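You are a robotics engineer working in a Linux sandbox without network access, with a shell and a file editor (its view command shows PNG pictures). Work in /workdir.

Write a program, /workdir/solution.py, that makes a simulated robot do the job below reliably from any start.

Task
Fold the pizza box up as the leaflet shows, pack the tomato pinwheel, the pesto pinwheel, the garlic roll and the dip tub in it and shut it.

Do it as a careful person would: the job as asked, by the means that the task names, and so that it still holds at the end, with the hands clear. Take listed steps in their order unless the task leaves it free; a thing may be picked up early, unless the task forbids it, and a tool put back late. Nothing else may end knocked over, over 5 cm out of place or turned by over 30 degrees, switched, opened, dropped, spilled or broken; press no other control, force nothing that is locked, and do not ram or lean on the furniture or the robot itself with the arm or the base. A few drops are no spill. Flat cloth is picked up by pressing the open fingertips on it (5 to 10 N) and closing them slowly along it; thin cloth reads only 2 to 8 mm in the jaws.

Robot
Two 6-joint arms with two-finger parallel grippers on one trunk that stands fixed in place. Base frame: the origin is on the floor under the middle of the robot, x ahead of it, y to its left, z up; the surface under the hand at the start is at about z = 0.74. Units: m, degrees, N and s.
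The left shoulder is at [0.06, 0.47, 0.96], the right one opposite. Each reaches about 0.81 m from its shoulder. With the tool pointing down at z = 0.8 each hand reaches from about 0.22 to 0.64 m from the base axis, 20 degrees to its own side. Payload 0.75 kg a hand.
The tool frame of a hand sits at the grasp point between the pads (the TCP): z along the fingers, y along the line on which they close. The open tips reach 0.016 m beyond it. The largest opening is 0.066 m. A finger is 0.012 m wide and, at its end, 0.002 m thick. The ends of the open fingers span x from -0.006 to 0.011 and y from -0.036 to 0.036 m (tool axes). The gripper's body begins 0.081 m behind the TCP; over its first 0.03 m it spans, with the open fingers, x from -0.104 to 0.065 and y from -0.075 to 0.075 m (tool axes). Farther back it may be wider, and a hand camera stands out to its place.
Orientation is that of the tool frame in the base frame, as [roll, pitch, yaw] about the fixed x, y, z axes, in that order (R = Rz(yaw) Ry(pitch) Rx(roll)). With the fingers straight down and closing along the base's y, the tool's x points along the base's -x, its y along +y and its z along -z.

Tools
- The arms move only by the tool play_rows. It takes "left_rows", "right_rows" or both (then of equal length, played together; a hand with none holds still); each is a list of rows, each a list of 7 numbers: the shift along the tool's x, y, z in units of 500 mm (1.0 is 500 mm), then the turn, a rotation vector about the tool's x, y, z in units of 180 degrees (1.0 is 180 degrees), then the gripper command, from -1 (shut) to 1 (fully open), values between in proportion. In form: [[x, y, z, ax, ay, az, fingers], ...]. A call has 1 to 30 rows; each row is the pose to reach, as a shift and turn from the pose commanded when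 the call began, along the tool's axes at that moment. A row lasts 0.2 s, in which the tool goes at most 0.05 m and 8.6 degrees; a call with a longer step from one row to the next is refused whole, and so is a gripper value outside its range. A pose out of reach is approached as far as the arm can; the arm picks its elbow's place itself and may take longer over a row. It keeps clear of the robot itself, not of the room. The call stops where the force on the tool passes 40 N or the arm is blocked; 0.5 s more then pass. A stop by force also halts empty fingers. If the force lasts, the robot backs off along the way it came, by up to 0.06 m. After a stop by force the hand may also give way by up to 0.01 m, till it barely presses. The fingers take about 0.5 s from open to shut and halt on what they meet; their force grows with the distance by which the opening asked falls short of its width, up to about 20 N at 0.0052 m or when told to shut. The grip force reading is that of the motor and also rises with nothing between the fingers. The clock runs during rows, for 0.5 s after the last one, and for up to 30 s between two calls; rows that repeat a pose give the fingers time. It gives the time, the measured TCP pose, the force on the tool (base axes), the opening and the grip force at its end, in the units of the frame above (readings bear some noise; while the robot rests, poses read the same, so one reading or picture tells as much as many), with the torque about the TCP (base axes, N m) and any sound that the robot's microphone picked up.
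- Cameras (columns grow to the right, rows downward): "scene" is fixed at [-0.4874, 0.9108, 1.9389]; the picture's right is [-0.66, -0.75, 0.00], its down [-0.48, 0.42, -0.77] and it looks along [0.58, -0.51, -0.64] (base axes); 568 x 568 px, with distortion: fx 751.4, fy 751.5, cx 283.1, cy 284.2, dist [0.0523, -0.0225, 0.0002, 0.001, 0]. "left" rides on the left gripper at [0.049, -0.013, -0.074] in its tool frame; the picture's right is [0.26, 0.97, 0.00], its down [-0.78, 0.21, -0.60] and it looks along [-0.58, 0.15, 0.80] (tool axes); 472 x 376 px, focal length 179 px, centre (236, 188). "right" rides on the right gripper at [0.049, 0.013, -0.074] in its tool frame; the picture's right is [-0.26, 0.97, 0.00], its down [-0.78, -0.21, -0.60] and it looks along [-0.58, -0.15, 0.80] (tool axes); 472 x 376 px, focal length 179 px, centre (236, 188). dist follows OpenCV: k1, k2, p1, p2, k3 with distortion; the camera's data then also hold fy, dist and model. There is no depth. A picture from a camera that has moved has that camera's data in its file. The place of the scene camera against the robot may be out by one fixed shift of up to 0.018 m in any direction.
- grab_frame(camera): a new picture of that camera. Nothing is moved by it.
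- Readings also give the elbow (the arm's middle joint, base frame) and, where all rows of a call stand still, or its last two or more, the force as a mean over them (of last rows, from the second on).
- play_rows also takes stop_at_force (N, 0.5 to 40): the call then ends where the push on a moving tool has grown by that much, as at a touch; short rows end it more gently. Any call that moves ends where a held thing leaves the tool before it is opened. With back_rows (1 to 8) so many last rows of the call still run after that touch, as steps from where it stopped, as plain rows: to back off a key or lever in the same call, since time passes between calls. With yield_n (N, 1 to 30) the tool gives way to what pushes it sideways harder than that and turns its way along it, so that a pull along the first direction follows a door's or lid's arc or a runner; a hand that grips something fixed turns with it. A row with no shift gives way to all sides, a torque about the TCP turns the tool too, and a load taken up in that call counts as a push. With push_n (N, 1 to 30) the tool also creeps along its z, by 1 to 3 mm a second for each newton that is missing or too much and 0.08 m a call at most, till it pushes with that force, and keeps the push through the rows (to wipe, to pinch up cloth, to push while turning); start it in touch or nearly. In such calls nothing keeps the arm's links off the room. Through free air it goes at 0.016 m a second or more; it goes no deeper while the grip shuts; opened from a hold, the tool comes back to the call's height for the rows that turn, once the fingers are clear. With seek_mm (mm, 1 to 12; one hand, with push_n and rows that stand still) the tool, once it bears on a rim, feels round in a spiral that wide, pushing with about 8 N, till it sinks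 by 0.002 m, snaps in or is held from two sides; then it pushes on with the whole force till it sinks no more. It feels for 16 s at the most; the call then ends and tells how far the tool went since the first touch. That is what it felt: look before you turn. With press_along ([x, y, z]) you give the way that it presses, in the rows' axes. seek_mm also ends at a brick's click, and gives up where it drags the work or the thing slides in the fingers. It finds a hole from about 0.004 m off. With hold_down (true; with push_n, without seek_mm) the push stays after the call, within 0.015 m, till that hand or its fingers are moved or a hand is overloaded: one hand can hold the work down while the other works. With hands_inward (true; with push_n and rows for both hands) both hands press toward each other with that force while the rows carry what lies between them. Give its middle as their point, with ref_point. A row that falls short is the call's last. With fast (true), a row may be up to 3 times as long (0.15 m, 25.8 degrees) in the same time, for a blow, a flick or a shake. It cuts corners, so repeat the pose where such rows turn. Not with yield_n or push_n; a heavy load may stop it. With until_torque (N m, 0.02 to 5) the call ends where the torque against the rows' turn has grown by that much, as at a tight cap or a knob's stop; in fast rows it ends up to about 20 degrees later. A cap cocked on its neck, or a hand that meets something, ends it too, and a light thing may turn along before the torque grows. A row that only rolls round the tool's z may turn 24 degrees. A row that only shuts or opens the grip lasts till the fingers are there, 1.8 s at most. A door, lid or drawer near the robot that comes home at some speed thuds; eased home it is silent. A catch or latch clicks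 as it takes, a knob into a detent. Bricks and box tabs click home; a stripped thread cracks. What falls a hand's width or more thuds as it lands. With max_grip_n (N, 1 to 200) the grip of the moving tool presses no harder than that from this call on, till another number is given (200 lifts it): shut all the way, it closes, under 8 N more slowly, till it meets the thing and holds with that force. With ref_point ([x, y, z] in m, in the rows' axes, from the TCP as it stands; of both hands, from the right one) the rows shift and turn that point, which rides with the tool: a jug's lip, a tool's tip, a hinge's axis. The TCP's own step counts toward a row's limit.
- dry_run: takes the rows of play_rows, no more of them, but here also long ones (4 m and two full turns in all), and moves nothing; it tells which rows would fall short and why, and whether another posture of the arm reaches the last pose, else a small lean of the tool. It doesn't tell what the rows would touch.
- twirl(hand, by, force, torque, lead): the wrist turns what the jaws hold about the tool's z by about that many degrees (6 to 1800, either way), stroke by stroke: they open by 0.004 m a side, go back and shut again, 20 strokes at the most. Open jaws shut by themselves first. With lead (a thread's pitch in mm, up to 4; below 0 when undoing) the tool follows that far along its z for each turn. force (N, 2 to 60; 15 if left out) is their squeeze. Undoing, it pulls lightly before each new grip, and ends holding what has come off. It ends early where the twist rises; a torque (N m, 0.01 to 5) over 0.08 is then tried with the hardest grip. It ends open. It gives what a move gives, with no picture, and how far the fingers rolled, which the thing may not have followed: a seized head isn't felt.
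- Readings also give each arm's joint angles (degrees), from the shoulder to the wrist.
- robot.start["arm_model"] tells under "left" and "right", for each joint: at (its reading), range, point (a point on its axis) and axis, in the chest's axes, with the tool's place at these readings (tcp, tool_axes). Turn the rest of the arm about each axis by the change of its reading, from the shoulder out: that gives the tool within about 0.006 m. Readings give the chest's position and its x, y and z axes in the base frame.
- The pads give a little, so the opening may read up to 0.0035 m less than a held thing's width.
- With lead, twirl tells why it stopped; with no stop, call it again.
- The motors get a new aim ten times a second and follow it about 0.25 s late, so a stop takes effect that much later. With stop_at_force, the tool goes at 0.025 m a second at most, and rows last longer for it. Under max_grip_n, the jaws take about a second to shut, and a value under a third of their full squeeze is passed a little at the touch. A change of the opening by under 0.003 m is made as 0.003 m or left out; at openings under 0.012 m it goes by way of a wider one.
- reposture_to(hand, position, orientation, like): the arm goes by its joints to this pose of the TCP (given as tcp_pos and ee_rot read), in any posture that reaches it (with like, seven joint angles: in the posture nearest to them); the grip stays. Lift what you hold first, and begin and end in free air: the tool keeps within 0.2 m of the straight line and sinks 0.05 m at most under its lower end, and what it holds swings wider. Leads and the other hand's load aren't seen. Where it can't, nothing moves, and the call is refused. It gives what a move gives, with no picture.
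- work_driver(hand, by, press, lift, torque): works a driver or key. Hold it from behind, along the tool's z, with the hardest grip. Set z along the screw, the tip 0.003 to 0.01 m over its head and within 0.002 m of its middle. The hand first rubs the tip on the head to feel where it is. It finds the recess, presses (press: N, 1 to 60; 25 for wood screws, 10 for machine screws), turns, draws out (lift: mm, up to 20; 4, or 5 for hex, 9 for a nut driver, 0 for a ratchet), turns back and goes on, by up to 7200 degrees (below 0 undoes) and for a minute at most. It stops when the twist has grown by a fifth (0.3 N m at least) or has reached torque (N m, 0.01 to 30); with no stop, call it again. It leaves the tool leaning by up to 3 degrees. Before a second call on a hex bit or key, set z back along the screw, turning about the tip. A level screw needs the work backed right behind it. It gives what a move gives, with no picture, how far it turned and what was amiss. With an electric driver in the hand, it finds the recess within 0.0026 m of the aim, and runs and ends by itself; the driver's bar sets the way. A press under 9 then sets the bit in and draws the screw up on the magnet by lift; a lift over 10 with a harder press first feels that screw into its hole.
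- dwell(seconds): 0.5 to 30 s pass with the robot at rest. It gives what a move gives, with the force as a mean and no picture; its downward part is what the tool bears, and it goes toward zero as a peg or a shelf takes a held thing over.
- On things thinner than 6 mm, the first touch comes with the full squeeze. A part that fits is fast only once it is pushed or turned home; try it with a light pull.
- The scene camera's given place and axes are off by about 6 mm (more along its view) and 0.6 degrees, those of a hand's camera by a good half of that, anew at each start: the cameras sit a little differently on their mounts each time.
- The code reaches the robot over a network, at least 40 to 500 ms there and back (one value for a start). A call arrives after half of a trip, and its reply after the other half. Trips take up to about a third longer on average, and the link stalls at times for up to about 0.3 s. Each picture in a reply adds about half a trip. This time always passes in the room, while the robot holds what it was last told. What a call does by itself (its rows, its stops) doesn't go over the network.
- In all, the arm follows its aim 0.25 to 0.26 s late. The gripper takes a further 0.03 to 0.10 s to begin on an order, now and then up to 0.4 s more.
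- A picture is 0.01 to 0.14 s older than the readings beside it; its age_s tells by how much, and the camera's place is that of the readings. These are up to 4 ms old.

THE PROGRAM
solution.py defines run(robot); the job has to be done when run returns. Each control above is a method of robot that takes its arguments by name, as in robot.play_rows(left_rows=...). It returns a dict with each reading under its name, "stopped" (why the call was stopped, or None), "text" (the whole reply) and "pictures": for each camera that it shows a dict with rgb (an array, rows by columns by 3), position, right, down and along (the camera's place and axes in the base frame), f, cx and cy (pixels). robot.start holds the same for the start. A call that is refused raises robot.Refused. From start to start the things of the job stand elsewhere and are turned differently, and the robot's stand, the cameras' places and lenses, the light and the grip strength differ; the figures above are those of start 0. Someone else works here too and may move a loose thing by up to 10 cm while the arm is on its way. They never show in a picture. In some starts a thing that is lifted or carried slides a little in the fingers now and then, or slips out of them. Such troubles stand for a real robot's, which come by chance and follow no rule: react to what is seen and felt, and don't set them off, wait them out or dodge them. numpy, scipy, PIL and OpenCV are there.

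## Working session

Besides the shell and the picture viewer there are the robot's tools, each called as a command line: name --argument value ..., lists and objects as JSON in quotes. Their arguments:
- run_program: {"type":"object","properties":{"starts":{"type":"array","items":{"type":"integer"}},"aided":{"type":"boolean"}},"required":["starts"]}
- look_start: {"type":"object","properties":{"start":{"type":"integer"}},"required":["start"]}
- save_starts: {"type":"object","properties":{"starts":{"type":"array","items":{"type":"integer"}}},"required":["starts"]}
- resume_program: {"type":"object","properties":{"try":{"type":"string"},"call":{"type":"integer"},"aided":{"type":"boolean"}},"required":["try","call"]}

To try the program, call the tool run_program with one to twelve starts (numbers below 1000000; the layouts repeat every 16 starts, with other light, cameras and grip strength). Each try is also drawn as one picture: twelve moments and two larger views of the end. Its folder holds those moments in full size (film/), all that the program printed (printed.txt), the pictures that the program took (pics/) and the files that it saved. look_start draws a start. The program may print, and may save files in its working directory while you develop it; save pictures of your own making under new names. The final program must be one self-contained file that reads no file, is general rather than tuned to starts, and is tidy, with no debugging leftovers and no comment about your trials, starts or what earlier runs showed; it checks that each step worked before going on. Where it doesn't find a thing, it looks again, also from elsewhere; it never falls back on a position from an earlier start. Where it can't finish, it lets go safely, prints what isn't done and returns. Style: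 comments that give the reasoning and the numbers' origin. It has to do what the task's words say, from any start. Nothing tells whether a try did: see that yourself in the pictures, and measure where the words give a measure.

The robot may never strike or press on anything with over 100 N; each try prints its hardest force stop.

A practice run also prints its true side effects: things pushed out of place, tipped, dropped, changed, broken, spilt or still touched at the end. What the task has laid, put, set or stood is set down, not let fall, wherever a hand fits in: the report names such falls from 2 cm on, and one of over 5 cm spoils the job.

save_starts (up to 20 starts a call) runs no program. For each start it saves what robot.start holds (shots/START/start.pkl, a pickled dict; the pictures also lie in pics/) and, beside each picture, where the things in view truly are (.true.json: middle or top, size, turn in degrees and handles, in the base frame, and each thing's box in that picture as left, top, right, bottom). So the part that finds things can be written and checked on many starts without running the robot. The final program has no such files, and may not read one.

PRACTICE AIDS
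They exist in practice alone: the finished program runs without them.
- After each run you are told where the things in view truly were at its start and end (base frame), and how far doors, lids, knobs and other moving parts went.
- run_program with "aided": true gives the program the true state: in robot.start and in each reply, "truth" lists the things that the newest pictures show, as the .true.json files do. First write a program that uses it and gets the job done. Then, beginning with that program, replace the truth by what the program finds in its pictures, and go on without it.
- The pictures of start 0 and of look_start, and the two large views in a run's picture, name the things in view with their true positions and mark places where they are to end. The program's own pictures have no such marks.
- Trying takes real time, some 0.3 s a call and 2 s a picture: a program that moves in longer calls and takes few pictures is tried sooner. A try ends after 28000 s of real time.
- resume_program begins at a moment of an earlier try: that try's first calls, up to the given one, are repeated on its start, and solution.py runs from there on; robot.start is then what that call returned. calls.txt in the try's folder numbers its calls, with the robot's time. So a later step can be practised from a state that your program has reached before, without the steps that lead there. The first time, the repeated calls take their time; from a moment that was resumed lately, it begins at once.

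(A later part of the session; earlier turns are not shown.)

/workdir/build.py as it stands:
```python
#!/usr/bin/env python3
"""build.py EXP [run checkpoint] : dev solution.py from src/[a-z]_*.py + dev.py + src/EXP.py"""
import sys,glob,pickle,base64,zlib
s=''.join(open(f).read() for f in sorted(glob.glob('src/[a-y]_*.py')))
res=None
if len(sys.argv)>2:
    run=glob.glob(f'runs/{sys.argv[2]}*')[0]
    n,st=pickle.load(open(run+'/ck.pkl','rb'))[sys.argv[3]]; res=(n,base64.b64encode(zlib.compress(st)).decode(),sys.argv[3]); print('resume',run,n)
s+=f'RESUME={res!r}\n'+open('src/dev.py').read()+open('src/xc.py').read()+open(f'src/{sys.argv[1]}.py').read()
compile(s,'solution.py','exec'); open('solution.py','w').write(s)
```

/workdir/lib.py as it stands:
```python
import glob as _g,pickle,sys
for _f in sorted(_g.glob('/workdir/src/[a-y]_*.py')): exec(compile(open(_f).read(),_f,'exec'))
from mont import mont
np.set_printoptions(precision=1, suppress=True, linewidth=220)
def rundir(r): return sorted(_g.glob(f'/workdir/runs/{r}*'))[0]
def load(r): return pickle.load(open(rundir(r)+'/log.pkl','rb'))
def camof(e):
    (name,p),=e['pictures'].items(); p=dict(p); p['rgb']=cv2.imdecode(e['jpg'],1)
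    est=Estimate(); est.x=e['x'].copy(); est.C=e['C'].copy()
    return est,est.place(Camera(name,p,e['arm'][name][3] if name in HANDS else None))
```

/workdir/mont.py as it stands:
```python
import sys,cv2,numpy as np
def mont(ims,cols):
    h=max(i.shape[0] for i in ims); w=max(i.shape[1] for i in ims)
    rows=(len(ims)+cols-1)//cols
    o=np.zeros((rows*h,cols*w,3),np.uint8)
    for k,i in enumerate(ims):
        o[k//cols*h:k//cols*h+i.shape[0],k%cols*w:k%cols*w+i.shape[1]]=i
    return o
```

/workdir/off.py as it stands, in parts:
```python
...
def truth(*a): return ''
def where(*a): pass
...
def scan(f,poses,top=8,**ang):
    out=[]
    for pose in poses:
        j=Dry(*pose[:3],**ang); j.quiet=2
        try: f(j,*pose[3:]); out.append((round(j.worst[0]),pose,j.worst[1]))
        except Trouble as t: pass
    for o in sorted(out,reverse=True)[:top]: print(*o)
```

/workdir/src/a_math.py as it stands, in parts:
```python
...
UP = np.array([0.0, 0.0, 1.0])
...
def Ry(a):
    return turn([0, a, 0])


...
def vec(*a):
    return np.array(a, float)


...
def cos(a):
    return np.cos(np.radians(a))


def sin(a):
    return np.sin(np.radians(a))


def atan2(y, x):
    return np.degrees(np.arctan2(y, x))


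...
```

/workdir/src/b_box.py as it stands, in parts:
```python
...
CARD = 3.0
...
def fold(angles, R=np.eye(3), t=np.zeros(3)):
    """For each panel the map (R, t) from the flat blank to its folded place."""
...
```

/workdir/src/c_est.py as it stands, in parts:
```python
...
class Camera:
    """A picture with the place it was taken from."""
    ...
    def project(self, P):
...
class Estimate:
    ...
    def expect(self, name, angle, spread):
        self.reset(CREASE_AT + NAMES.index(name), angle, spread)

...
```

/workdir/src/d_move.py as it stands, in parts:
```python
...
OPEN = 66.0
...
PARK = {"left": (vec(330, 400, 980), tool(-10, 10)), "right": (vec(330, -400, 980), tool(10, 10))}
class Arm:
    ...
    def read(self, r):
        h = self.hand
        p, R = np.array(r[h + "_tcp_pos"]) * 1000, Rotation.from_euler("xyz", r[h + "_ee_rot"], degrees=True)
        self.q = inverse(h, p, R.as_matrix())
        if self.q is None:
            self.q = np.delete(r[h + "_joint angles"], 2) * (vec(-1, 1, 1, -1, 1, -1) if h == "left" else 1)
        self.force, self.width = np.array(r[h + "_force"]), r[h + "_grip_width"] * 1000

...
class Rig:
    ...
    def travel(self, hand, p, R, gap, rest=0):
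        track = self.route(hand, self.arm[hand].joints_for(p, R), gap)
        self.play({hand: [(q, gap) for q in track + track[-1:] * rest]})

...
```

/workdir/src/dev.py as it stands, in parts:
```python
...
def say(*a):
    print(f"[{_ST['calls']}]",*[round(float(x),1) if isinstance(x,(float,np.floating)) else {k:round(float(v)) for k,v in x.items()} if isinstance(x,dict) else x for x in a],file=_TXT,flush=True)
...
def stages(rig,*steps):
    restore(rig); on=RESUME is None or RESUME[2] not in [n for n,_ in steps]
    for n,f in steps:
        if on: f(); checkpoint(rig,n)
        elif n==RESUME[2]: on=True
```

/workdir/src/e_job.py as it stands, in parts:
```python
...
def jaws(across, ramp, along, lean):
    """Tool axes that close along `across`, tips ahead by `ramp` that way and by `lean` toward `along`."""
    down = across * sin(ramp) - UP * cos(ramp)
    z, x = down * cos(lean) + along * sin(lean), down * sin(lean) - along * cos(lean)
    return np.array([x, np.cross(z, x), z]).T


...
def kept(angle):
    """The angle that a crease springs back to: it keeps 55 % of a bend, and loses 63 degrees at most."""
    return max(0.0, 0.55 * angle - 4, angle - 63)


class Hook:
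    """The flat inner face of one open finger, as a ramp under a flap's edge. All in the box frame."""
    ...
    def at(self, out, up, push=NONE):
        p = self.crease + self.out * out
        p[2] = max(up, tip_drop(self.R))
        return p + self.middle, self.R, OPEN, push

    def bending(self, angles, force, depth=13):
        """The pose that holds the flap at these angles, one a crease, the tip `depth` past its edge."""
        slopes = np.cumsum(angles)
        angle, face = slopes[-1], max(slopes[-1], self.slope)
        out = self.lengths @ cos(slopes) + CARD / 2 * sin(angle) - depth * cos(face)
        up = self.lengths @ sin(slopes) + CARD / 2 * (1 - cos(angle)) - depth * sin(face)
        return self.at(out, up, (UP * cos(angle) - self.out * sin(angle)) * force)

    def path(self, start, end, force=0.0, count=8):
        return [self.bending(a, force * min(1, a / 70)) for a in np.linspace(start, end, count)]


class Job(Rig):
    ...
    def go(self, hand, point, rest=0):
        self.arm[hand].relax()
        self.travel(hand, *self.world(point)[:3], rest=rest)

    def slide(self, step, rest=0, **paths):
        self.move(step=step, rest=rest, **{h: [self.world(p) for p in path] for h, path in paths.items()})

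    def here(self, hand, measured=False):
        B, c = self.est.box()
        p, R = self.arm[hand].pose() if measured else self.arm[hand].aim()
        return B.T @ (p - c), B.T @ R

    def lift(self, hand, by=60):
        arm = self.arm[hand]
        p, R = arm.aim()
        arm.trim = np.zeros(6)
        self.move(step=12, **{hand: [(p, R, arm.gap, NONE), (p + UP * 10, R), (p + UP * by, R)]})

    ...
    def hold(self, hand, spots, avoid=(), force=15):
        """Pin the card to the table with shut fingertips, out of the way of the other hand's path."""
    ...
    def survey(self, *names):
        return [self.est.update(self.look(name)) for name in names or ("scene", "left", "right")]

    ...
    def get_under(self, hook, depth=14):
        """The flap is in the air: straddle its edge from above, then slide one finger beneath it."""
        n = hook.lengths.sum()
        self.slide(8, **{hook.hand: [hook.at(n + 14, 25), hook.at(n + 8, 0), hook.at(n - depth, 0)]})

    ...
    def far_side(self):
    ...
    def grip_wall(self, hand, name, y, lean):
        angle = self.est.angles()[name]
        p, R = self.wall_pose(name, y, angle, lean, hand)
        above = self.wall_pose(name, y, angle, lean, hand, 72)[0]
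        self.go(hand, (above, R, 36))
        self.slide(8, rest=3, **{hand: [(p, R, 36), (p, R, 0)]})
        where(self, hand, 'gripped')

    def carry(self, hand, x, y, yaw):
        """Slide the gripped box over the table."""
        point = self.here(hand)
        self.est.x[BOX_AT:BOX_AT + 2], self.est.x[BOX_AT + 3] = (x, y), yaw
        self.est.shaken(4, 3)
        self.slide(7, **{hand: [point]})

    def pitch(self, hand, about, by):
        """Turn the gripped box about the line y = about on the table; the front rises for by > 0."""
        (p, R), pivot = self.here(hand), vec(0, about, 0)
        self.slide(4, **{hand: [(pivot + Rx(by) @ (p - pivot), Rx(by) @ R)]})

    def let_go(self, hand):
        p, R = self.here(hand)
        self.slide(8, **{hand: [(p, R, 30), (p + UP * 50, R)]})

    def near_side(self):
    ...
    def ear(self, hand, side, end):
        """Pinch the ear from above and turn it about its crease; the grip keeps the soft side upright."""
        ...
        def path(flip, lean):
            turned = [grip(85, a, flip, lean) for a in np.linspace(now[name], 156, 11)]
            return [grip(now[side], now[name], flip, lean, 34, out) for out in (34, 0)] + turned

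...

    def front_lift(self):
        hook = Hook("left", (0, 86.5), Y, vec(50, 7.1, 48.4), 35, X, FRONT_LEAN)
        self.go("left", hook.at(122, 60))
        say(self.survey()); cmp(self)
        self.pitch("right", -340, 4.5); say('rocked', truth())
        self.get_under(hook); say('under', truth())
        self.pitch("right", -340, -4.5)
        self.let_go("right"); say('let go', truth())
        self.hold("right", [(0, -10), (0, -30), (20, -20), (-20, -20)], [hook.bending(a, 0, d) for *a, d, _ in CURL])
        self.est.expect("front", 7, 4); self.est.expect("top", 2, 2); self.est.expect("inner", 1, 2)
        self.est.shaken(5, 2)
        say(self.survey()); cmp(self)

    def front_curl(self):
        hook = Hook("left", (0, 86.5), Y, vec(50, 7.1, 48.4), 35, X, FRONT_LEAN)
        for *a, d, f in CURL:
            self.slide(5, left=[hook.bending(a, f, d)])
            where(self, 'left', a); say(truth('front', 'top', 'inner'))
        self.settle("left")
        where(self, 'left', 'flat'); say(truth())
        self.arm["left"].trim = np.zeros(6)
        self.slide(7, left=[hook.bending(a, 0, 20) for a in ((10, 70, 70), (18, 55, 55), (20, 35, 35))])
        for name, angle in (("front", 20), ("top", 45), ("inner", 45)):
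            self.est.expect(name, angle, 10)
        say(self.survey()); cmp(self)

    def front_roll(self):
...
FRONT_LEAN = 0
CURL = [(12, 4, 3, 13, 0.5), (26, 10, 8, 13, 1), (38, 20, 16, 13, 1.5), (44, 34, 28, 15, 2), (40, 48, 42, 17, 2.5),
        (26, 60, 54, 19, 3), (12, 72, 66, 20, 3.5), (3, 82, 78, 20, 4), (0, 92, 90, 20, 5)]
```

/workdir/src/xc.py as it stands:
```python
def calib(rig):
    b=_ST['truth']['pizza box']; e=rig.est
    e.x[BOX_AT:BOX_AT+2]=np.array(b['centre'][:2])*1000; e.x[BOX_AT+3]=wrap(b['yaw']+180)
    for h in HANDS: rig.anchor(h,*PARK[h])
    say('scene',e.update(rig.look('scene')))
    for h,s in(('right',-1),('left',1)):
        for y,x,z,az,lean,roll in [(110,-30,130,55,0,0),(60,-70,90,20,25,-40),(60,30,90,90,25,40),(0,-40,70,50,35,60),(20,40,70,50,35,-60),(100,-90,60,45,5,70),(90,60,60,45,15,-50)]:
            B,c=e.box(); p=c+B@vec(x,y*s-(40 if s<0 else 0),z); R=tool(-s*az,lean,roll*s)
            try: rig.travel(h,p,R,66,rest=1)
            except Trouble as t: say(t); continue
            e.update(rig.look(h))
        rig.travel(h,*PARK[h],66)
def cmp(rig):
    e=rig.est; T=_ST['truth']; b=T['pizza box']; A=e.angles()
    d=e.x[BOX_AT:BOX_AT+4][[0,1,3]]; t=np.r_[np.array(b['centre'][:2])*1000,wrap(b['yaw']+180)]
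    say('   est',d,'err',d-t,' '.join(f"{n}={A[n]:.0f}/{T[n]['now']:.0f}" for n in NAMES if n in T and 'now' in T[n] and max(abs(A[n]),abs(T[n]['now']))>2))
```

```bash
cd /workdir && cat > t1.py <<'E'
from off import *
import sys
def roll(j,lean):
    lib.FRONT_LEAN=lean
    j.grip_wall('right','far',-35,35); j.front_lift(); j.front_curl(); j.front_roll()
scan(roll,product((390,420),(int(sys.argv[1]),),(-15,0,15),(0,20)),far=78,near=78,near_back_ear=90,far_back_ear=90,near_front_ear=90,far_front_ear=90)
E
(python3 t1.py -120) > /tmp/b.txt 2>&1 & (python3 t1.py -150) > /tmp/f.txt 2>&1; wait; cat /tmp/b.txt /tmp/f.txt
python3 - <<'E'
import sys; sys.path.insert(0,'/workdir')
from lib import *
ims=[]
for k in (0,3,7,9,12,14):
    S=pickle.load(open(f'/workdir/shots/{k}/start.pkl','rb')); c=Camera('scene',S['pictures']['scene']); im=c.rgb.copy()
    for y in range(-800,601,100):
        for x in (270,600,900):
            u=c.project(vec(x,y,740)); cv2.circle(im,tuple(int(v) for v in u),2,(255,0,0) if y%400 else (0,255,0),-1)
    ims.append(im[80:,:,::-1])
cv2.imwrite('/workdir/v/a.png',cv2.resize(mont(ims,3),None,fx=.8,fy=.8))
E
```

```text
-5 (420, -120, 15, 0) l front_roll arm=10 body-box=-10
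-5 (420, -120, 0, 0) l front_roll arm=1 body-box=-10 q1=67 q2=32
-5 (390, -120, 15, 0) l front_roll arm=8 body-box=-10
-5 (390, -120, 0, 0) l front_roll arm=-1 body-box=-10
-8 (420, -120, -15, 20) l front_roll body-box=-13
-8 (390, -120, -15, 20) l front_roll body-box=-13
-17 (420, -120, 0, 20) l get_under q4=6
-24 (390, -120, 0, 20) l front_curl q4=4
-5 (390, -150, 15, 0) l front_roll arm=-3 body-box=-10
-8 (420, -150, 15, 20) l front_roll arm=3 body-box=-13
-8 (420, -150, -15, 20) l front_roll body-box=-13
-8 (390, -150, -15, 20) l front_roll body-box=-13
-18 (420, -150, 0, 20) l get_under q4=6
```

View /workdir/v/a.png

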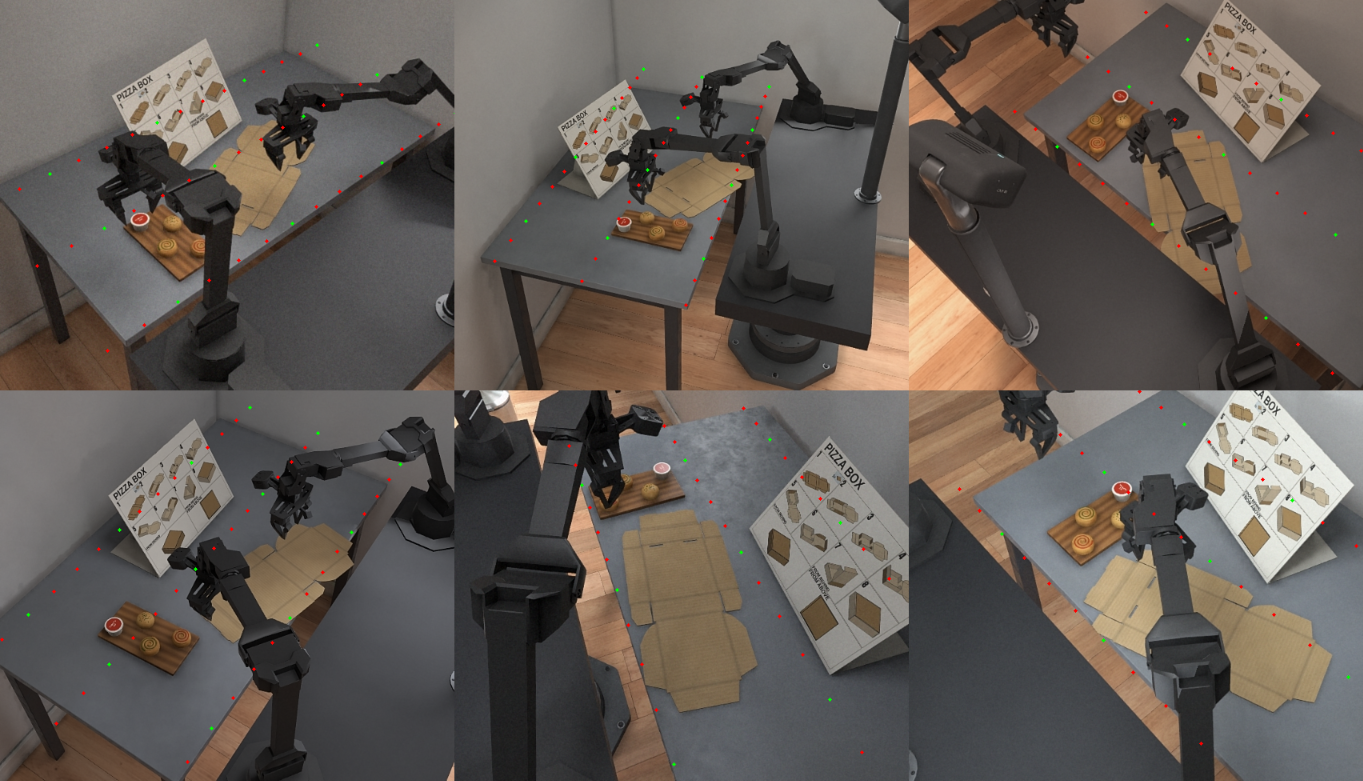

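```bash
cd /workdir && python3 - <<'E'
s=open('src/e_job.py').read()
s=s.replace('self.hold("right", [(0, -10), (0, -30), (20, -20), (-20, -20)], [hook.bending(a, 0, d) for *a, d, _ in CURL])',
 'swept = [hook.bending(a, 0, d) for *a, d, _ in CURL] + [(vec(0, 60, 30), jaws(-Y, 12, X, 0), OPEN)]\n        self.hold("right", [(0, -20), (0, -45), (20, -35), (-20, -35)], swept)')
open('src/e_job.py','w').write(s)
E
cat > src/x2.py <<'E'
def main(robot):
    j=_ST['rig']=Job(robot); e=j.est
    def drag():
        j.drag(352,-32,8); say(j.survey()); cmp(j)
    def far(): j.far_side(); say(j.survey()); cmp(j)
    def near(): j.near_side(); say(j.survey()); cmp(j)
    def back():
        j.lift('left'); j.grip_wall('left','far',45,45); j.carry('left',395,-40,3)
        for s in ('near','far'):
            say(j.survey()); cmp(j)
            j.ear('right',s,'back')
        j.carry('left',395,-35,10); j.let_go('left'); say(j.survey()); cmp(j)
    def fore():
        j.travel('left',*PARK['left'],66); j.grip_wall('right','far',-40,45)
        for s in ('near','far'):
            say(j.survey()); cmp(j)
            j.ear('left',s,'front')
        j.carry('right',410,-120,15); say(j.survey()); cmp(j)
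    stages(j,('dragged',drag),('far',far),('near',near),('back',back),('fore',fore))
E
./build.py x2 018 near
```

```text
resume runs/018_start13 89
```

resume_program --try "runs/018_start13" --call 89 --aided true

```text
start 13: the program ran to its end; ended at 290 s after 49 calls; force stops 0; side effects: pizza box left side is still touched; picture: runs/019_start13/film.png
truly, at the start (base frame, m): pizza box middle [0.416, -0.017, 0.741], turned -172.0 degrees; tomato pinwheel middle [0.354, 0.251, 0.764], turned -53.0 degrees; pizza box inside top [0.416, -0.019, 0.743], turned -172.0 degrees; pesto pinwheel middle [0.406, 0.321, 0.764], turned 77.0 degrees; garlic roll middle [0.473, 0.264, 0.767], turned -83.0 degrees; dip tub middle [0.523, 0.335, 0.767], turned -83.0 degrees; serving board middle [0.437, 0.293, 0.746], turned -83.0 degrees; pizza box right side middle [0.31, -0.032, 0.741], turned to 0.0 degrees (shut 90.0, open 0.0); pizza box right front ear middle [0.294, 0.079, 0.741], turned to -0.0 degrees (shut 90.0, open 0.0); pizza box right back ear middle [0.327, -0.142, 0.741], turned to 0.0 degrees (shut 90.0, open 0.0); pizza box front wall middle [0.399, 0.094, 0.741], turned to -0.0 degrees (shut 90.0, open 0.0); pizza box back wall middle [0.432, -0.127, 0.741], turned to -0.0 degrees (shut 90.0, open 0.0); pizza box wall top middle [0.395, 0.122, 0.741], turned to -0.0 degrees (shut 90.0, open 0.0); pizza box inner wall middle [0.391, 0.149, 0.741], turned to 0.0 degrees (shut 90.0, open 0.0); pizza box right lid wing middle [0.353, -0.25, 0.741], turned to 0.0 degrees (shut 90.0, open 0.0); pizza box left side middle [0.521, -0.001, 0.741], turned to 0.0 degrees (shut 90.0, open 0.0)
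truly, at the end (base frame, m): pizza box middle [0.408, -0.12, 0.742], turned -165.0 degrees; tomato pinwheel middle [0.354, 0.251, 0.764], turned -53.0 degrees; pizza box inside top [0.409, -0.122, 0.743], turned -165.0 degrees; pesto pinwheel middle [0.406, 0.321, 0.764], turned 77.0 degrees; garlic roll middle [0.473, 0.264, 0.767], turned -83.0 degrees; dip tub middle [0.523, 0.335, 0.767], turned -83.0 degrees; pizza box left back ear middle [0.491, -0.189, 0.773], turned to 79.6 degrees (shut 90.0, open 0.0); pizza box left side middle [0.494, -0.097, 0.766], turned to 74.4 degrees (shut 90.0, open 0.0); pizza box left front ear middle [0.444, -0.019, 0.773], turned to 80.2 degrees (shut 90.0, open 0.0); pizza box back wall middle [0.438, -0.228, 0.742], turned to -0.2 degrees (shut 90.0, open 0.0); pizza box inner wall middle [0.365, 0.042, 0.742], turned to -0.0 degrees (shut 90.0, open 0.0); pizza box wall top middle [0.372, 0.015, 0.742], turned to -0.0 degrees (shut 90.0, open 0.0); pizza box front wall middle [0.379, -0.012, 0.742], turned to 0.3 degrees (shut 90.0, open 0.0); pizza box right back ear middle [0.373, -0.22, 0.772], turned to 81.4 degrees (shut 90.0, open 0.0); pizza box right front ear middle [0.329, -0.051, 0.772], turned to 81.9 degrees (shut 90.0, open 0.0); pizza box left lid wing middle [0.559, -0.309, 0.742], turned to 0.1 degrees (shut 90.0, open 0.0)
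truly, parts that move: pizza box right side turns from 90 (shut) to 0 (open) degrees: 0 at the start, 0 to 137.6 on the way, 77.5 at the end; pizza box right front ear turns from 90 (shut) to 0 (open) degrees: -0 at the start, -6.1 to 155.6 on the way, 81.9 at the end; pizza box right back ear turns from 90 (shut) to 0 (open) degrees: 0 at the start, -6.1 to 155.5 on the way, 81.4 at the end; pizza box front wall turns from 90 (shut) to 0 (open) degrees: -0 at the start, -0 to 0.4 on the way, 0.3 at the end; pizza box back wall turns from 90 (shut) to 0 (open) degrees: -0 at the start, -0.7 to 2.2 on the way, -0.2 at the end; pizza box wall top turns from 90 (shut) to 0 (open) degrees: -0 at the start, -0 to -0 on the way, -0 at the end; pizza box inner wall turns from 90 (shut) to 0 (open) degrees: 0 at the start, 0 to 0 on the way, -0 at the end; pizza box right lid wing turns from 90 (shut) to 0 (open) degrees: 0 at the start, 0 to 0.3 on the way, 0.3 at the end
```

```bash
cd /workdir && cat $(ls -d runs/* | tail -1)/log.txt
```

```text
[92] gripped left tip [86.4 46.2 27. ] off [-2.6  1.2 -3.6] F [ 2.3 -1.   3.2] w 1.8
[96] [(117, 254), (67, 84), (102, 177)]
[96]    est [395.9 -40.3   3.4] err [ 1.9 -2.3 -0.6] far=75/74 near=75/77
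[96] stance right [ -99.8 -115.    67.5] [  5.2  13.9 -98.9] [ 63.   79.2  57.3 160.  190.1  33.4  64.9 153.1 130.8 119.5  72. ]
[99] gripped right tip [ -87.5 -114.7   35.3] off [3.2 0.3 0.5] F [-1.5 -1.8  2.8] w 2.0
[99] near=88 near back ear=1 box [390. -39. 745.] 3.0 tilt 2
[101] turned right tip [-71.4 -54.4  37.8] off [ 0.3 -0.1  0.8] F [ 5.1  6.9 -3.3] w 2.0
[101] near=87 near back ear=156 box [392. -41. 747.] 4.0 tilt 2
[105] [(65, 240), (37, 72), (21, 238)]
[105]    est [396.  -40.7   3.4] err [ 4.  -0.7  0.4] far=75/73 near=75/77 near back ear=86/82
[105] stance right [  99.  -115.    67.7] [ -5.2   0.  -99.9] [ 53.2  79.8 222.1  51.6 236.5  33.4 166.4  69.8  65.  126.2 128.3]
[107] gripped right tip [  88.1 -113.8   32.6] off [-2.2  1.2 -2.3] F [-0.1 -1.4  2.7] w 2.9
[107] far=76 far back ear=0 box [396. -40. 747.] 4.0 tilt 3
[109] turned right tip [ 67.9 -53.7  33.6] off [-3.7  0.7 -3.4] F [-14.3  -9.8  -0.2] w 2.9
[109] far=75 far back ear=149 box [393. -33. 749.] 0.0 tilt 3
[115] [(144, 173), (119, 128), (64, 76)]
[115]    est [393.2 -31.2   8.2] err [ 2.2 -1.2  0.2] far=75/76 far back ear=93/80 near=75/77 near back ear=85/81
[115] == checkpoint back call 115 t 230.2
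[118] gripped right tip [ 87.2 -41.   28.9] off [-2.3 -1.  -1.5] F [ 0.2 -1.6  3.2] w 1.8
[121] [(193, 215), (82, 114), (0, 4)]
[121]    est [392.6 -30.9   8.2] err [3.6 0.1 0.2] far=74/75 far back ear=93/80 near=75/77 near back ear=85/81
[121] stance left [-99.5 115.   67.6] [  5.  -27.6 -96. ] [ 47.6  79.3  32.5 164.9  67.8  32.6  49.3  45.9  48.6 111.6  19.3]
[123] gripped left tip [-87.4 114.4  34.4] off [ 3.1 -0.6 -0.4] F [-0.1  3.6  2.1] w 1.8
[123] near=86 near front ear=0 box [388. -30. 741.] 9.0 tilt 0
[125] turned left tip [-72.   54.7  35.8] off [-0.3  0.3 -1.2] F [-5.4 13.   1.5] w 1.8
[125] near=87 near front ear=156 box [388. -29. 742.] 8.0 tilt 0
[129] [(60, 169), (66, 124), (2, 28)]
[129]    est [392.3 -30.4   8.2] err [ 4.3 -1.4  0.2] far=74/74 far back ear=94/80 near=75/78 near front ear=92/82 near back ear=84/81
[129] stance left [100.2 115.   67.4] [ -5.2  13.9 -98.9] [ 30.5  80.4 210.9  63.8  85.1  33.4 187.9  41.4  31.1 118.5  93.3]
[131] gripped left tip [ 89.9 114.9  33.3] off [-1.1 -0.1 -1.4] F [-1.8  2.8  7.2] w 3.8
[131] far=75 far front ear=0 box [388. -29. 741.] 8.0 tilt 0
[133] turned left tip [71.6 57.3 37. ] off [-0.1  2.9 -0. ] F [ 2.4 -2.5 -3.1] w 3.4
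[133] far=75 far front ear=153 box [386. -31. 742.] 10.0 tilt 0
[138] [(159, 190), (50, 51), (0, 17)]
[138]    est [ 410.  -120.    14.9] err [ 2.  -0.  -0.1] far=74/74 far front ear=93/80 far back ear=94/80 near=75/78 near front ear=92/82 near back ear=84/81
[138] == checkpoint fore call 138 t 289.3
```

```bash
cd /workdir && python3 - <<'E'
s=open('src/x2.py').read()
s=s.replace("('fore',fore))","('fore',fore),('lift',j.front_lift),('curl',j.front_curl),('roll',j.front_roll))")
open('src/x2.py','w').write(s)
E
./build.py x2 019 fore
```

```text
resume runs/019_start13 138
```

resume_program --try "runs/019_start13" --call 138 --aided true

```text
start 13: the program ran to its end; ended at 361 s after 42 calls; force stops 0; side effects: pizza box is still touched; pizza box inner is still touched; picture: runs/020_start13/film.png
truly, at the start (base frame, m): pizza box middle [0.416, -0.017, 0.741], turned -172.0 degrees; tomato pinwheel middle [0.354, 0.251, 0.764], turned -53.0 degrees; pizza box inside top [0.416, -0.019, 0.743], turned -172.0 degrees; pesto pinwheel middle [0.406, 0.321, 0.764], turned 77.0 degrees; garlic roll middle [0.473, 0.264, 0.767], turned -83.0 degrees; dip tub middle [0.523, 0.335, 0.767], turned -83.0 degrees; serving board middle [0.437, 0.293, 0.746], turned -83.0 degrees; pizza box right side middle [0.31, -0.032, 0.741], turned to 0.0 degrees (shut 90.0, open 0.0); pizza box right front ear middle [0.294, 0.079, 0.741], turned to -0.0 degrees (shut 90.0, open 0.0); pizza box right back ear middle [0.327, -0.142, 0.741], turned to 0.0 degrees (shut 90.0, open 0.0); pizza box front wall middle [0.399, 0.094, 0.741], turned to -0.0 degrees (shut 90.0, open 0.0); pizza box back wall middle [0.432, -0.127, 0.741], turned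 to -0.0 degrees (shut 90.0, open 0.0); pizza box wall top middle [0.395, 0.122, 0.741], turned to -0.0 degrees (shut 90.0, open 0.0); pizza box inner wall middle [0.391, 0.149, 0.741], turned to 0.0 degrees (shut 90.0, open 0.0); pizza box right lid wing middle [0.353, -0.25, 0.741], turned to 0.0 degrees (shut 90.0, open 0.0); pizza box left side middle [0.521, -0.001, 0.741], turned to 0.0 degrees (shut 90.0, open 0.0)
truly, at the end (base frame, m): pizza box middle [0.415, -0.122, 0.741], turned -165.0 degrees; tomato pinwheel middle [0.354, 0.251, 0.764], turned -53.0 degrees; pizza box inside top [0.415, -0.124, 0.743], turned -165.0 degrees; pesto pinwheel middle [0.406, 0.321, 0.764], turned 77.0 degrees; garlic roll middle [0.473, 0.264, 0.767], turned -83.0 degrees; dip tub middle [0.523, 0.335, 0.767], turned -83.0 degrees; pizza box inner wall middle [0.388, -0.024, 0.822], turned to 1.5 degrees (shut 90.0, open 0.0); pizza box wall top middle [0.389, -0.028, 0.794], turned to 2.2 degrees (shut 90.0, open 0.0); pizza box back wall middle [0.444, -0.23, 0.741], turned to 0.2 degrees (shut 90.0, open 0.0); pizza box right back ear middle [0.378, -0.223, 0.773], turned to 81.3 degrees (shut 90.0, open 0.0); pizza box left back ear middle [0.498, -0.191, 0.773], turned to 79.5 degrees (shut 90.0, open 0.0); pizza box front wall middle [0.391, -0.034, 0.766], turned to 77.9 degrees (shut 90.0, open 0.0); pizza box left front ear middle [0.451, -0.024, 0.774], turned to 85.5 degrees (shut 90.0, open 0.0); pizza box right front ear middle [0.334, -0.056, 0.773], turned to 85.6 degrees (shut 90.0, open 0.0); pizza box right side middle [0.329, -0.146, 0.766], turned to 74.3 degrees (shut 90.0, open 0.0); pizza box left side middle [0.5, -0.099, 0.766], turned to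 73.5 degrees (shut 90.0, open 0.0)
truly, parts that move: pizza box right side turns from 90 (shut) to 0 (open) degrees: 0 at the start, 0 to 88.4 on the way, 74.3 at the end; pizza box right front ear turns from 90 (shut) to 0 (open) degrees: -0 at the start, -0.7 to 155.6 on the way, 85.6 at the end; pizza box right back ear turns from 90 (shut) to 0 (open) degrees: 0 at the start, -0.7 to 155.5 on the way, 81.3 at the end; pizza box front wall turns from 90 (shut) to 0 (open) degrees: -0 at the start, -0 to 90.2 on the way, 77.9 at the end; pizza box back wall turns from 90 (shut) to 0 (open) degrees: -0 at the start, -0.7 to 2.2 on the way, 0.2 at the end; pizza box wall top turns from 90 (shut) to 0 (open) degrees: -0 at the start, -0.9 to 8.4 on the way, 2.2 at the end; pizza box inner wall turns from 90 (shut) to 0 (open) degrees: 0 at the start, 0 to 7.2 on the way, 1.5 at the end; pizza box right lid wing turns from 90 (shut) to 0 (open) degrees: 0 at the start, 0 to 0.3 on the way, 0.3 at the end
```

```bash
cd /workdir && cat $(ls -d runs/* | tail -1)/log.txt
```

```text
[142] [(143, 198), (131, 154), (0, 29)]
[142]    est [ 410.4 -120.3   14.9] err [ 1.4 -0.3 -0.1] far=74/74 far front ear=93/80 far back ear=93/80 near=75/78 near front ear=91/82 near back ear=84/81
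[143] rocked back=1 far=71 far front ear=80 far back ear=80 near=77 near front ear=82 near back ear=81 box [ 408. -122.  763.] 15.0 tilt 5
[144] under back=1 far=71 far front ear=80 far back ear=80 near=77 near front ear=82 near back ear=81 box [ 408. -122.  764.] 15.0 tilt 5
[146] let go front=3 top=2 inner=2 back=1 far=74 far front ear=80 far back ear=80 near=77 near front ear=82 near back ear=81 box [ 409. -121.  744.] 15.0 tilt 1
[146] stance right [  0.  -45.    4.3] [  5.1  62.7 -77.7] [ 57.3  27.7 193.   82.7 360.6  13.5  99.9 142.9 164.   68.6 270.6]
[151] [(127, 182), (60, 82), (51, 74)]
[151]    est [ 411.3 -121.4   15.2] err [ 1.3 -0.4  0.2] front=6/6 top=2/3 inner=1/2 far=74/74 far front ear=85/80 far back ear=92/80 near=75/77 near front ear=91/82 near back ear=84/81
[151] == checkpoint lift call 151 t 314.5
[152] [12, 4, 3] left tip [ -0.5 153.5  35.4] off [-0.5  0.2 -1.6] F [ 3.2 -5.8 -6.5] w 66.1
[152] front=10 top=5 inner=4 box [ 410. -121.  741.] 15.0 tilt 0
[153] [26, 10, 8] left tip [  0.7 137.3  67.8] off [ 0.7 -0.6 -1.1] F [ 0.3  0.6 -6.1] w 66.1
[153] front=27 top=8 inner=7 box [ 410. -121.  741.] 15.0 tilt 0
[154] [38, 20, 16] left tip [  1.  113.1  90.3] off [ 1.  -0.7 -0.5] F [-3.4  8.4 -0.3] w 66.1
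[154] front=47 top=8 inner=7 box [ 411. -121.  741.] 15.0 tilt 0
[155] [44, 34, 28] left tip [ 0.7 88.7 94.4] off [ 0.7 -0.5 -0.2] F [-3.5 10.6  2.5] w 66.1
[155] front=65 top=6 inner=6 box [ 411. -121.  741.] 15.0 tilt 0
[156] [40, 48, 42] left tip [ 0.9 79.2 82.9] off [ 0.9  0.2 -1.7] F [-3.6 10.1  0.9] w 66.1
[156] front=71 top=5 inner=3 box [ 411. -121.  741.] 15.0 tilt 0
[157] [26, 60, 54] left tip [-0.1 85.3 64.6] off [-0.1  2.  -4.9] F [0.8 0.1 2.9] w 66.1
[157] front=60 top=2 inner=1 box [ 411. -121.  741.] 15.0 tilt 0
[158] [12, 72, 66] left tip [-0.5 89.1 47.1] off [-0.5  3.8 -6.2] F [0.3 0.3 2.5] w 66.1
[158] front=46 top=2 inner=1 box [ 411. -121.  741.] 15.0 tilt 0
[159] [3, 82, 78] left tip [-1.8 86.1 32.4] off [-1.8  2.8 -7.5] F [-1.6  9.   2.7] w 66.1
[159] front=42 top=1 inner=1 box [ 411. -121.  741.] 15.0 tilt 0
[160] [0, 92, 90] left tip [-2.7 85.2 19. ] off [-2.7  4.4 -9. ] F [-4.5 10.2  4.8] w 66.1
[160] front=39 top=1 inner=1 box [ 411. -121.  741.] 15.0 tilt 0
[162] flat left tip [-3.3 82.8 20.9] off [-3.3  2.1 -7.1] F [-4.   5.6  0.9] w 66.1
[162] front=40 top=1 inner=1 far=74 far front ear=80 far back ear=80 near=76 near front ear=82 near back ear=81 box [ 411. -121.  741.] 15.0 tilt 0
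[166] [(97, 137), (45, 80), (26, 50)]
[166]    est [ 411.8 -121.1   15.3] err [ 0.8 -1.1  0.3] front=18/44 top=42/1 inner=42/1 far=74/74 far front ear=84/80 far back ear=90/80 near=75/76 near front ear=91/82 near back ear=84/81
[166] == checkpoint curl call 166 t 335.7
[167] down left tip [  0.1 104.1  20.4] off [ 0.1 -0.3  0.4] F [-2.7  6.5  3.2] w 66.1
[167] front=34 top=1 inner=1 box [ 412. -120.  741.] 16.0 tilt 0
[168] 35 left tip [ 0.7 85.  30.9] off [ 0.8 -1.2  1.6] F [-3.4  7.8  2.1] w 66.1
[168] front=42 top=1 inner=1 box [ 412. -120.  741.] 16.0 tilt 0
[169] 50 left tip [-0.1 76.9 39. ] off [-0.1 -0.7 -0.1] F [-1.4  8.9  2.3] w 66.1
[169] front=50 top=1 inner=1 box [ 412. -120.  741.] 16.0 tilt 0
[170] 65 left tip [ 0.2 71.3 43. ] off [ 0.2 -0.5 -0.3] F [-4.3 14.1  1.5] w 66.1
[170] front=64 top=1 inner=1 box [ 412. -120.  741.] 16.0 tilt 0
[171] 80 left tip [ 0.4 65.  45. ] off [ 0.4 -0.5 -0.8] F [-4.7 13.7  2.9] w 66.1
[171] front=77 top=1 inner=1 box [ 412. -120.  741.] 16.0 tilt 0
[172] 92 left tip [ 0.6 59.2 46. ] off [ 0.6 -0.9 -0.5] F [-4.3 15.1  3. ] w 66.1
[172] front=90 top=1 inner=1 box [ 412. -120.  741.] 16.0 tilt 0
[173] 100 left tip [ 1.  69.  40.4] off [1.  1.9 0.5] F [ 1.6 -3.2 -2.9] w 48.6
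[173] front=84 top=1 inner=1 box [ 412. -121.  741.] 15.0 tilt 0
[174] 80 left tip [ 1.2 70.  36.1] off [ 1.2  1.7 -0.8] F [-3.1 12.6  2.7] w 43.4
[174] front=84 top=1 inner=1 box [ 412. -121.  741.] 15.0 tilt 0
[175] 60 left tip [ 1.7 72.4 30.2] off [ 1.7  2.6 -1.7] F [-5.9 13.7  2.7] w 37.3
[175] front=81 top=1 inner=1 box [ 413. -121.  741.] 15.0 tilt 0
[176] 45 left tip [ 1.3 74.6 27.2] off [ 1.3  2.4 -1.9] F [-4.5 17.1  1.8] w 30.2
[176] front=83 top=1 inner=1 box [ 413. -121.  741.] 15.0 tilt 0
[177] 30 left tip [ 1.6 77.9 26.2] off [ 1.6  2.4 -2.2] F [  6.2 -13.5  -3.3] w 23.8
[177] front=82 top=1 inner=1 box [ 413. -121.  741.] 15.0 tilt 0
[178] 15 left tip [ 1.6 81.6 25.7] off [ 1.6  2.4 -1.9] F [  4.5 -10.   -5.9] w 16.0
[178] front=82 top=1 inner=1 box [ 413. -121.  741.] 15.0 tilt 0
[179] 0 left tip [ 3.9 87.1 26.2] off [ 3.9  4.  -0.6] F [ 4.  -8.6  0.7] w 2.0
[179] front=80 top=-1 inner=1 box [ 415. -122.  741.] 15.0 tilt 0
[180] front=78 top=2 inner=2 far=74 far front ear=86 far back ear=80 near=74 near front ear=86 near back ear=81 box [ 415. -122.  741.] 15.0 tilt 0
[180] == checkpoint roll call 180 t 361.0
```

```bash
cd /workdir && python3 - <<'E'
s=open('src/e_job.py').read()
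a=s.index('    def front_curl(self):')
s=s[:a]+'''    def front_raise(self):
        hook = Hook("left", (0, 86.5), Y, vec(50, 7.1, 48.4), 35, X, 0)
        self.slide(6, left=[hook.bending((a, 5, 5), min(1.5, a / 20)) for a in np.linspace(10, 92, 10)])
        where(self, 'left', 'raised'); say(truth('front', 'top', 'inner'))
        self.slide(8, left=[hook.bending((a, 0, 0), 0) for a in (85, 70, 55, 40)] + [hook.at(130, 100)])
        self.est.expect("front", kept(92), 8)
        say(self.survey()); cmp(self)

    def front_roll(self):
        def lead(front, top, inner, force, depth=14):
            """Where the leading fingertip bears on the inner wall, and the push there."""
            R, t = fold({"front": front, "top": top, "inner": inner})["inner"]
            return R @ vec(0, 192 - depth, -1.5) + t, R[:, 2] * force

        R = jaws(-Y, 35, X, 0)
        back = (Y * cos(35) - UP * sin(35)) * OPEN / 2
        now = self.est.angles()["front"]
        first = lead(now, 0, 0, 0)[0]
        self.slide(8, left=[(first + back + vec(0, 45, 25), R, OPEN), (first + back + vec(0, 28, 0), R, OPEN)])
        for angles in ((60, 4, 4, 1), (75, 5, 5, 1.5), (92, 8, 8, 2), (96, 25, 10, 3), (96, 45, 12, 3), (95, 62, 14, 3)):
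            p, push = lead(*angles)
            self.slide(5, left=[(p + back, R, OPEN, push)])
            where(self, 'left', angles); say(truth('front', 'top', 'inner', 'far', 'far front ear'))
        outer = vec(0, 87, 24)
        for angle in (0, 15, 30, 45, 60, 75, 90):
            inner, push = lead(90, 88, angle + 2, 3.5, 17)
            d = inner - outer
            R = jaws(-Y, np.clip(atan2(d[2], -d[1]), 12, 38), X, 0)
            gap = abs(d @ R[:, 1])
            self.slide(4, left=[(outer + R[:, 1] * (d @ R[:, 1]) / 2, R, gap * (angle < 90), push * UP)], rest=1)
            where(self, 'left', angle); say(truth('front', 'top', 'inner', 'far', 'far front ear'))
        p, R = self.here("left")
        self.slide(8, left=[(p, R, 30), (p + UP * 60, R)])
        say(truth())
'''
s=s.replace("swept = [hook.bending(a, 0, d) for *a, d, _ in CURL] + [","swept = [hook.bending((100, 0, 0), 0), ").replace("35, X, FRONT_LEAN)","35, X, 0)")
open('src/e_job.py','w').write(s)
s=open('src/x2.py').read()
s=s.replace("('curl',j.front_curl)","('raise',j.front_raise)")
open('src/x2.py','w').write(s)
E
./build.py x2 020 lift
```

```text
resume runs/020_start13 151
```

resume_program --try "runs/020_start13" --call 151 --aided true

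```text
start 13: the program ran to its end; ended at 360 s after 21 calls; force stops 0; side effects: pizza box is still touched; pizza box inner is still touched; picture: runs/021_start13/film.png
truly, at the start (base frame, m): pizza box middle [0.416, -0.017, 0.741], turned -172.0 degrees; tomato pinwheel middle [0.354, 0.251, 0.764], turned -53.0 degrees; pizza box inside top [0.416, -0.019, 0.743], turned -172.0 degrees; pesto pinwheel middle [0.406, 0.321, 0.764], turned 77.0 degrees; garlic roll middle [0.473, 0.264, 0.767], turned -83.0 degrees; dip tub middle [0.523, 0.335, 0.767], turned -83.0 degrees; serving board middle [0.437, 0.293, 0.746], turned -83.0 degrees; pizza box right side middle [0.31, -0.032, 0.741], turned to 0.0 degrees (shut 90.0, open 0.0); pizza box right front ear middle [0.294, 0.079, 0.741], turned to -0.0 degrees (shut 90.0, open 0.0); pizza box right back ear middle [0.327, -0.142, 0.741], turned to 0.0 degrees (shut 90.0, open 0.0); pizza box front wall middle [0.399, 0.094, 0.741], turned to -0.0 degrees (shut 90.0, open 0.0); pizza box back wall middle [0.432, -0.127, 0.741], turned to -0.0 degrees (shut 90.0, open 0.0); pizza box wall top middle [0.395, 0.122, 0.741], turned to -0.0 degrees (shut 90.0, open 0.0); pizza box inner wall middle [0.391, 0.149, 0.741], turned to 0.0 degrees (shut 90.0, open 0.0); pizza box right lid wing middle [0.353, -0.25, 0.741], turned to 0.0 degrees (shut 90.0, open 0.0); pizza box left side middle [0.521, -0.001, 0.741], turned to 0.0 degrees (shut 90.0, open 0.0)
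truly, at the end (base frame, m): pizza box middle [0.413, -0.121, 0.741], turned -164.0 degrees; tomato pinwheel middle [0.354, 0.251, 0.764], turned -53.0 degrees; pizza box inside top [0.413, -0.123, 0.743], turned -164.0 degrees; pesto pinwheel middle [0.406, 0.321, 0.764], turned 77.0 degrees; garlic roll middle [0.473, 0.264, 0.767], turned -83.0 degrees; dip tub middle [0.523, 0.335, 0.767], turned -83.0 degrees; pizza box inner wall middle [0.393, -0.049, 0.818], turned to 2.0 degrees (shut 90.0, open 0.0); pizza box wall top middle [0.389, -0.034, 0.794], turned to 37.9 degrees (shut 90.0, open 0.0); pizza box back wall middle [0.443, -0.229, 0.742], turned to 0.3 degrees (shut 90.0, open 0.0); pizza box right back ear middle [0.375, -0.222, 0.774], turned to 81.3 degrees (shut 90.0, open 0.0); pizza box front wall middle [0.389, -0.035, 0.767], turned to 84.0 degrees (shut 90.0, open 0.0); pizza box left back ear middle [0.497, -0.189, 0.774], turned to 79.5 degrees (shut 90.0, open 0.0); pizza box left front ear middle [0.45, -0.024, 0.775], turned to 90.2 degrees (shut 90.0, open 0.0); pizza box right front ear middle [0.331, -0.057, 0.774], turned to 90.0 degrees (shut 90.0, open 0.0); pizza box right side middle [0.327, -0.145, 0.765], turned to 71.8 degrees (shut 90.0, open 0.0); pizza box left side middle [0.499, -0.097, 0.765], turned to 71.2 degrees (shut 90.0, open 0.0)
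truly, parts that move: pizza box right side turns from 90 (shut) to 0 (open) degrees: 0 at the start, 0 to 77.4 on the way, 71.8 at the end; pizza box right front ear turns from 90 (shut) to 0 (open) degrees: -0 at the start, -0 to 140.4 on the way, 90 at the end; pizza box right back ear turns from 90 (shut) to 0 (open) degrees: 0 at the start, 0 to 81.4 on the way, 81.3 at the end; pizza box front wall turns from 90 (shut) to 0 (open) degrees: -0 at the start, -0 to 99 on the way, 84 at the end; pizza box back wall turns from 90 (shut) to 0 (open) degrees: -0 at the start, -0.3 to 0.8 on the way, 0.3 at the end; pizza box wall top turns from 90 (shut) to 0 (open) degrees: -0 at the start, -0 to 62.9 on the way, 37.9 at the end; pizza box inner wall turns from 90 (shut) to 0 (open) degrees: 0 at the start, 0 to 14.8 on the way, 2 at the end; pizza box right lid wing turns from 90 (shut) to 0 (open) degrees: 0 at the start, 0 to 0 on the way, 0 at the end
```

```bash
cd /workdir && cat $(ls -d runs/* | tail -1)/log.txt
```

```text
[153] raised left tip [ -0.1  49.8 111.7] off [-0.1 -1.1 -0.7] F [-3.8 11.   1.4] w 66.1
[153] front=90 top=7 inner=6 box [ 411. -121.  741.] 15.0 tilt 0
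[157] [(115, 131), (100, 121), (25, 50)]
[157]    est [ 411.7 -121.1   15.3] err [ 0.7 -0.1  0.3] front=43/44 top=2/1 far=74/74 far front ear=84/80 far back ear=90/80 near=75/76 near front ear=91/82 near back ear=84/81
[157] == checkpoint raise call 157 t 328.2
[159] (60, 4, 4, 1) left tip [  1.1 156.2  64.2] off [ 1.1 -1.1  1.2] F [-2.8  6.9  2.5] w 65.9
[159] front=63 top=2 inner=2 far=74 far front ear=80 box [ 411. -120.  741.] 15.0 tilt 0
[160] (75, 5, 5, 1.5) left tip [  0.9 132.4  71.8] off [ 0.9 -1.3 -0.1] F [-3.4  8.2  1.2] w 65.9
[160] front=78 top=3 inner=2 far=74 far front ear=86 box [ 411. -120.  741.] 16.0 tilt 0
[161] (92, 8, 8, 2) left tip [  0.9 103.2  72.7] off [ 0.9  0.4 -0.4] F [-3.4  9.9  2.8] w 65.9
[161] front=92 top=8 inner=6 far=74 far front ear=95 box [ 411. -120.  741.] 16.0 tilt 0
[162] (96, 25, 10, 3) left tip [ 0.4 84.4 65.2] off [ 0.4  0.  -1.1] F [-3.4 11.2  4.3] w 65.9
[162] front=97 top=19 inner=13 far=73 far front ear=117 box [ 412. -120.  741.] 16.0 tilt 0
[163] (96, 45, 12, 3) left tip [ 0.5 73.6 55.5] off [0.5 0.1 0.4] F [-2.8  8.6  5.9] w 66.1
[163] front=98 top=37 inner=13 far=71 far front ear=121 box [ 412. -120.  741.] 16.0 tilt 0
[164] (95, 62, 14, 3) left tip [ 0.7 68.  47.1] off [ 0.7 -1.1  3.6] F [-2.7  9.4  8.5] w 66.1
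[164] front=99 top=48 inner=13 far=72 far front ear=126 box [ 412. -120.  741.] 16.0 tilt 0
[165] 0 left tip [ 0.8 64.  45.6] off [ 0.8 -3.4  6.3] F [ 2.  -6.1 11.1] w 50.6
[165] front=98 top=54 inner=15 far=75 far front ear=129 box [ 412. -120.  741.] 16.0 tilt 0
[166] 15 left tip [ 1.1 63.3 48.6] off [ 1.1 -4.3 13.3] F [-3.6 12.7 15.2] w 45.9
[166] front=98 top=56 inner=14 far=76 far front ear=131 box [ 412. -120.  741.] 16.0 tilt 0
[167] 30 left tip [ 1.2 62.5 52. ] off [ 1.2 -6.4 20.7] F [-5.7 16.7 17.8] w 40.3
[167] front=98 top=57 inner=14 far=76 far front ear=131 box [ 412. -120.  741.] 16.0 tilt 0
[168] 45 left tip [ 1.8 62.2 53.2] off [ 1.8 -8.8 25.3] F [-3.6 14.1 18.6] w 34.4
[168] front=98 top=61 inner=12 far=76 far front ear=138 box [ 412. -121.  741.] 15.0 tilt 0
[169] 60 left tip [ 2.8 63.9 53.4] off [  2.8 -10.5  26.7] F [-4.2 11.9 17.9] w 29.2
[169] front=99 top=61 inner=11 far=76 far front ear=140 box [ 412. -121.  741.] 15.0 tilt 0
[170] 75 left tip [ 3.1 68.3 53.8] off [  3.1 -10.   28. ] F [  5.1 -12.9   9.9] w 18.2
[170] front=99 top=63 inner=7 far=73 far front ear=140 box [ 412. -121.  741.] 15.0 tilt 0
[171] 90 left tip [ 3.3 70.7 56.7] off [  3.3 -11.6  31.8] F [  2.5 -12.4   9.7] w 0.0
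[171] front=94 top=61 inner=4 far=73 far front ear=122 box [ 413. -121.  741.] 16.0 tilt 0
[172] front=84 top=38 inner=2 far=71 far front ear=90 far back ear=80 near=72 near front ear=90 near back ear=81 box [ 413. -121.  741.] 16.0 tilt 0
[172] == checkpoint roll call 172 t 359.7
```

```bash
cd /workdir && python3 - <<'E'
s=open('src/e_job.py').read()
a=s.index('    def front_lift(self):'); b=s.index('    def front_roll(self):')
s=s[:a]+'''    def upright(self, hand, name, to, force):
        """Turn the gripped side about its crease and bear down on it."""
        s, (p, R) = (1 if name == "far" else -1), self.here(hand)
        now = atan2(-R[2, 2], -s * R[0, 2])
        Q, pivot = Ry(-s * (to - now)), vec(s * 81.5, 0, CARD / 2)
        self.slide(4, **{hand: [(pivot + Q @ (p - pivot), Q @ R, 0, -UP * force)]})
        self.est.expect(name, to, 3)

    def front_lift(self):
        hook = Hook("left", (FX, 86.5), Y, vec(50, 7.1, 48.4), 35, X, 0)
        self.upright("right", "far", 90, 0)
        self.go("left", hook.at(122, 60))
        say(self.survey()); cmp(self)
        self.pitch("right", -340, 4.5); say('rocked', truth())
        self.get_under(hook); say('under', truth())
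        self.pitch("right", -340, -4.5)
        self.upright("right", "far", 90, 10); say('down', truth())

    def front_raise(self):
        hook = Hook("left", (FX, 86.5), Y, vec(50, 7.1, 48.4), 35, X, 0)
        for part in (np.linspace(10, 30, 3), np.linspace(40, 60, 3), np.linspace(70, 90, 3)):
            self.slide(6, left=[hook.bending((a, 5, 5), min(1.5, a / 20)) for a in part])
            where(self, 'left', 'raised'); say(truth('front', 'top', 'inner'))
        self.slide(8, left=[hook.bending((a, 0, 0), 0) for a in (85, 70, 55, 40)] + [hook.at(130, 100)])
        self.est.expect("front", kept(90), 8)
        say(self.survey()); cmp(self)

'''+s[b:]
s=s.replace("vec(0, 192 - depth, -1.5)","vec(FX, 192 - depth, -1.5)").replace("outer = vec(0, 87, 24)","outer = vec(FX, 87, 24)")
s=s.replace("(96, 25, 10, 3), (96, 45, 12, 3), (95, 62, 14, 3)","(92, 25, 12, 3), (92, 45, 13, 3), (92, 62, 14, 3)").replace("'far', 'far front ear'))","'far', 'near', 'far front ear', 'near front ear'))")
s+="\n\nFX = 25\n"
open('src/e_job.py','w').write(s)
E
./build.py x2 019 fore
```

```text
resume runs/019_start13 138
```

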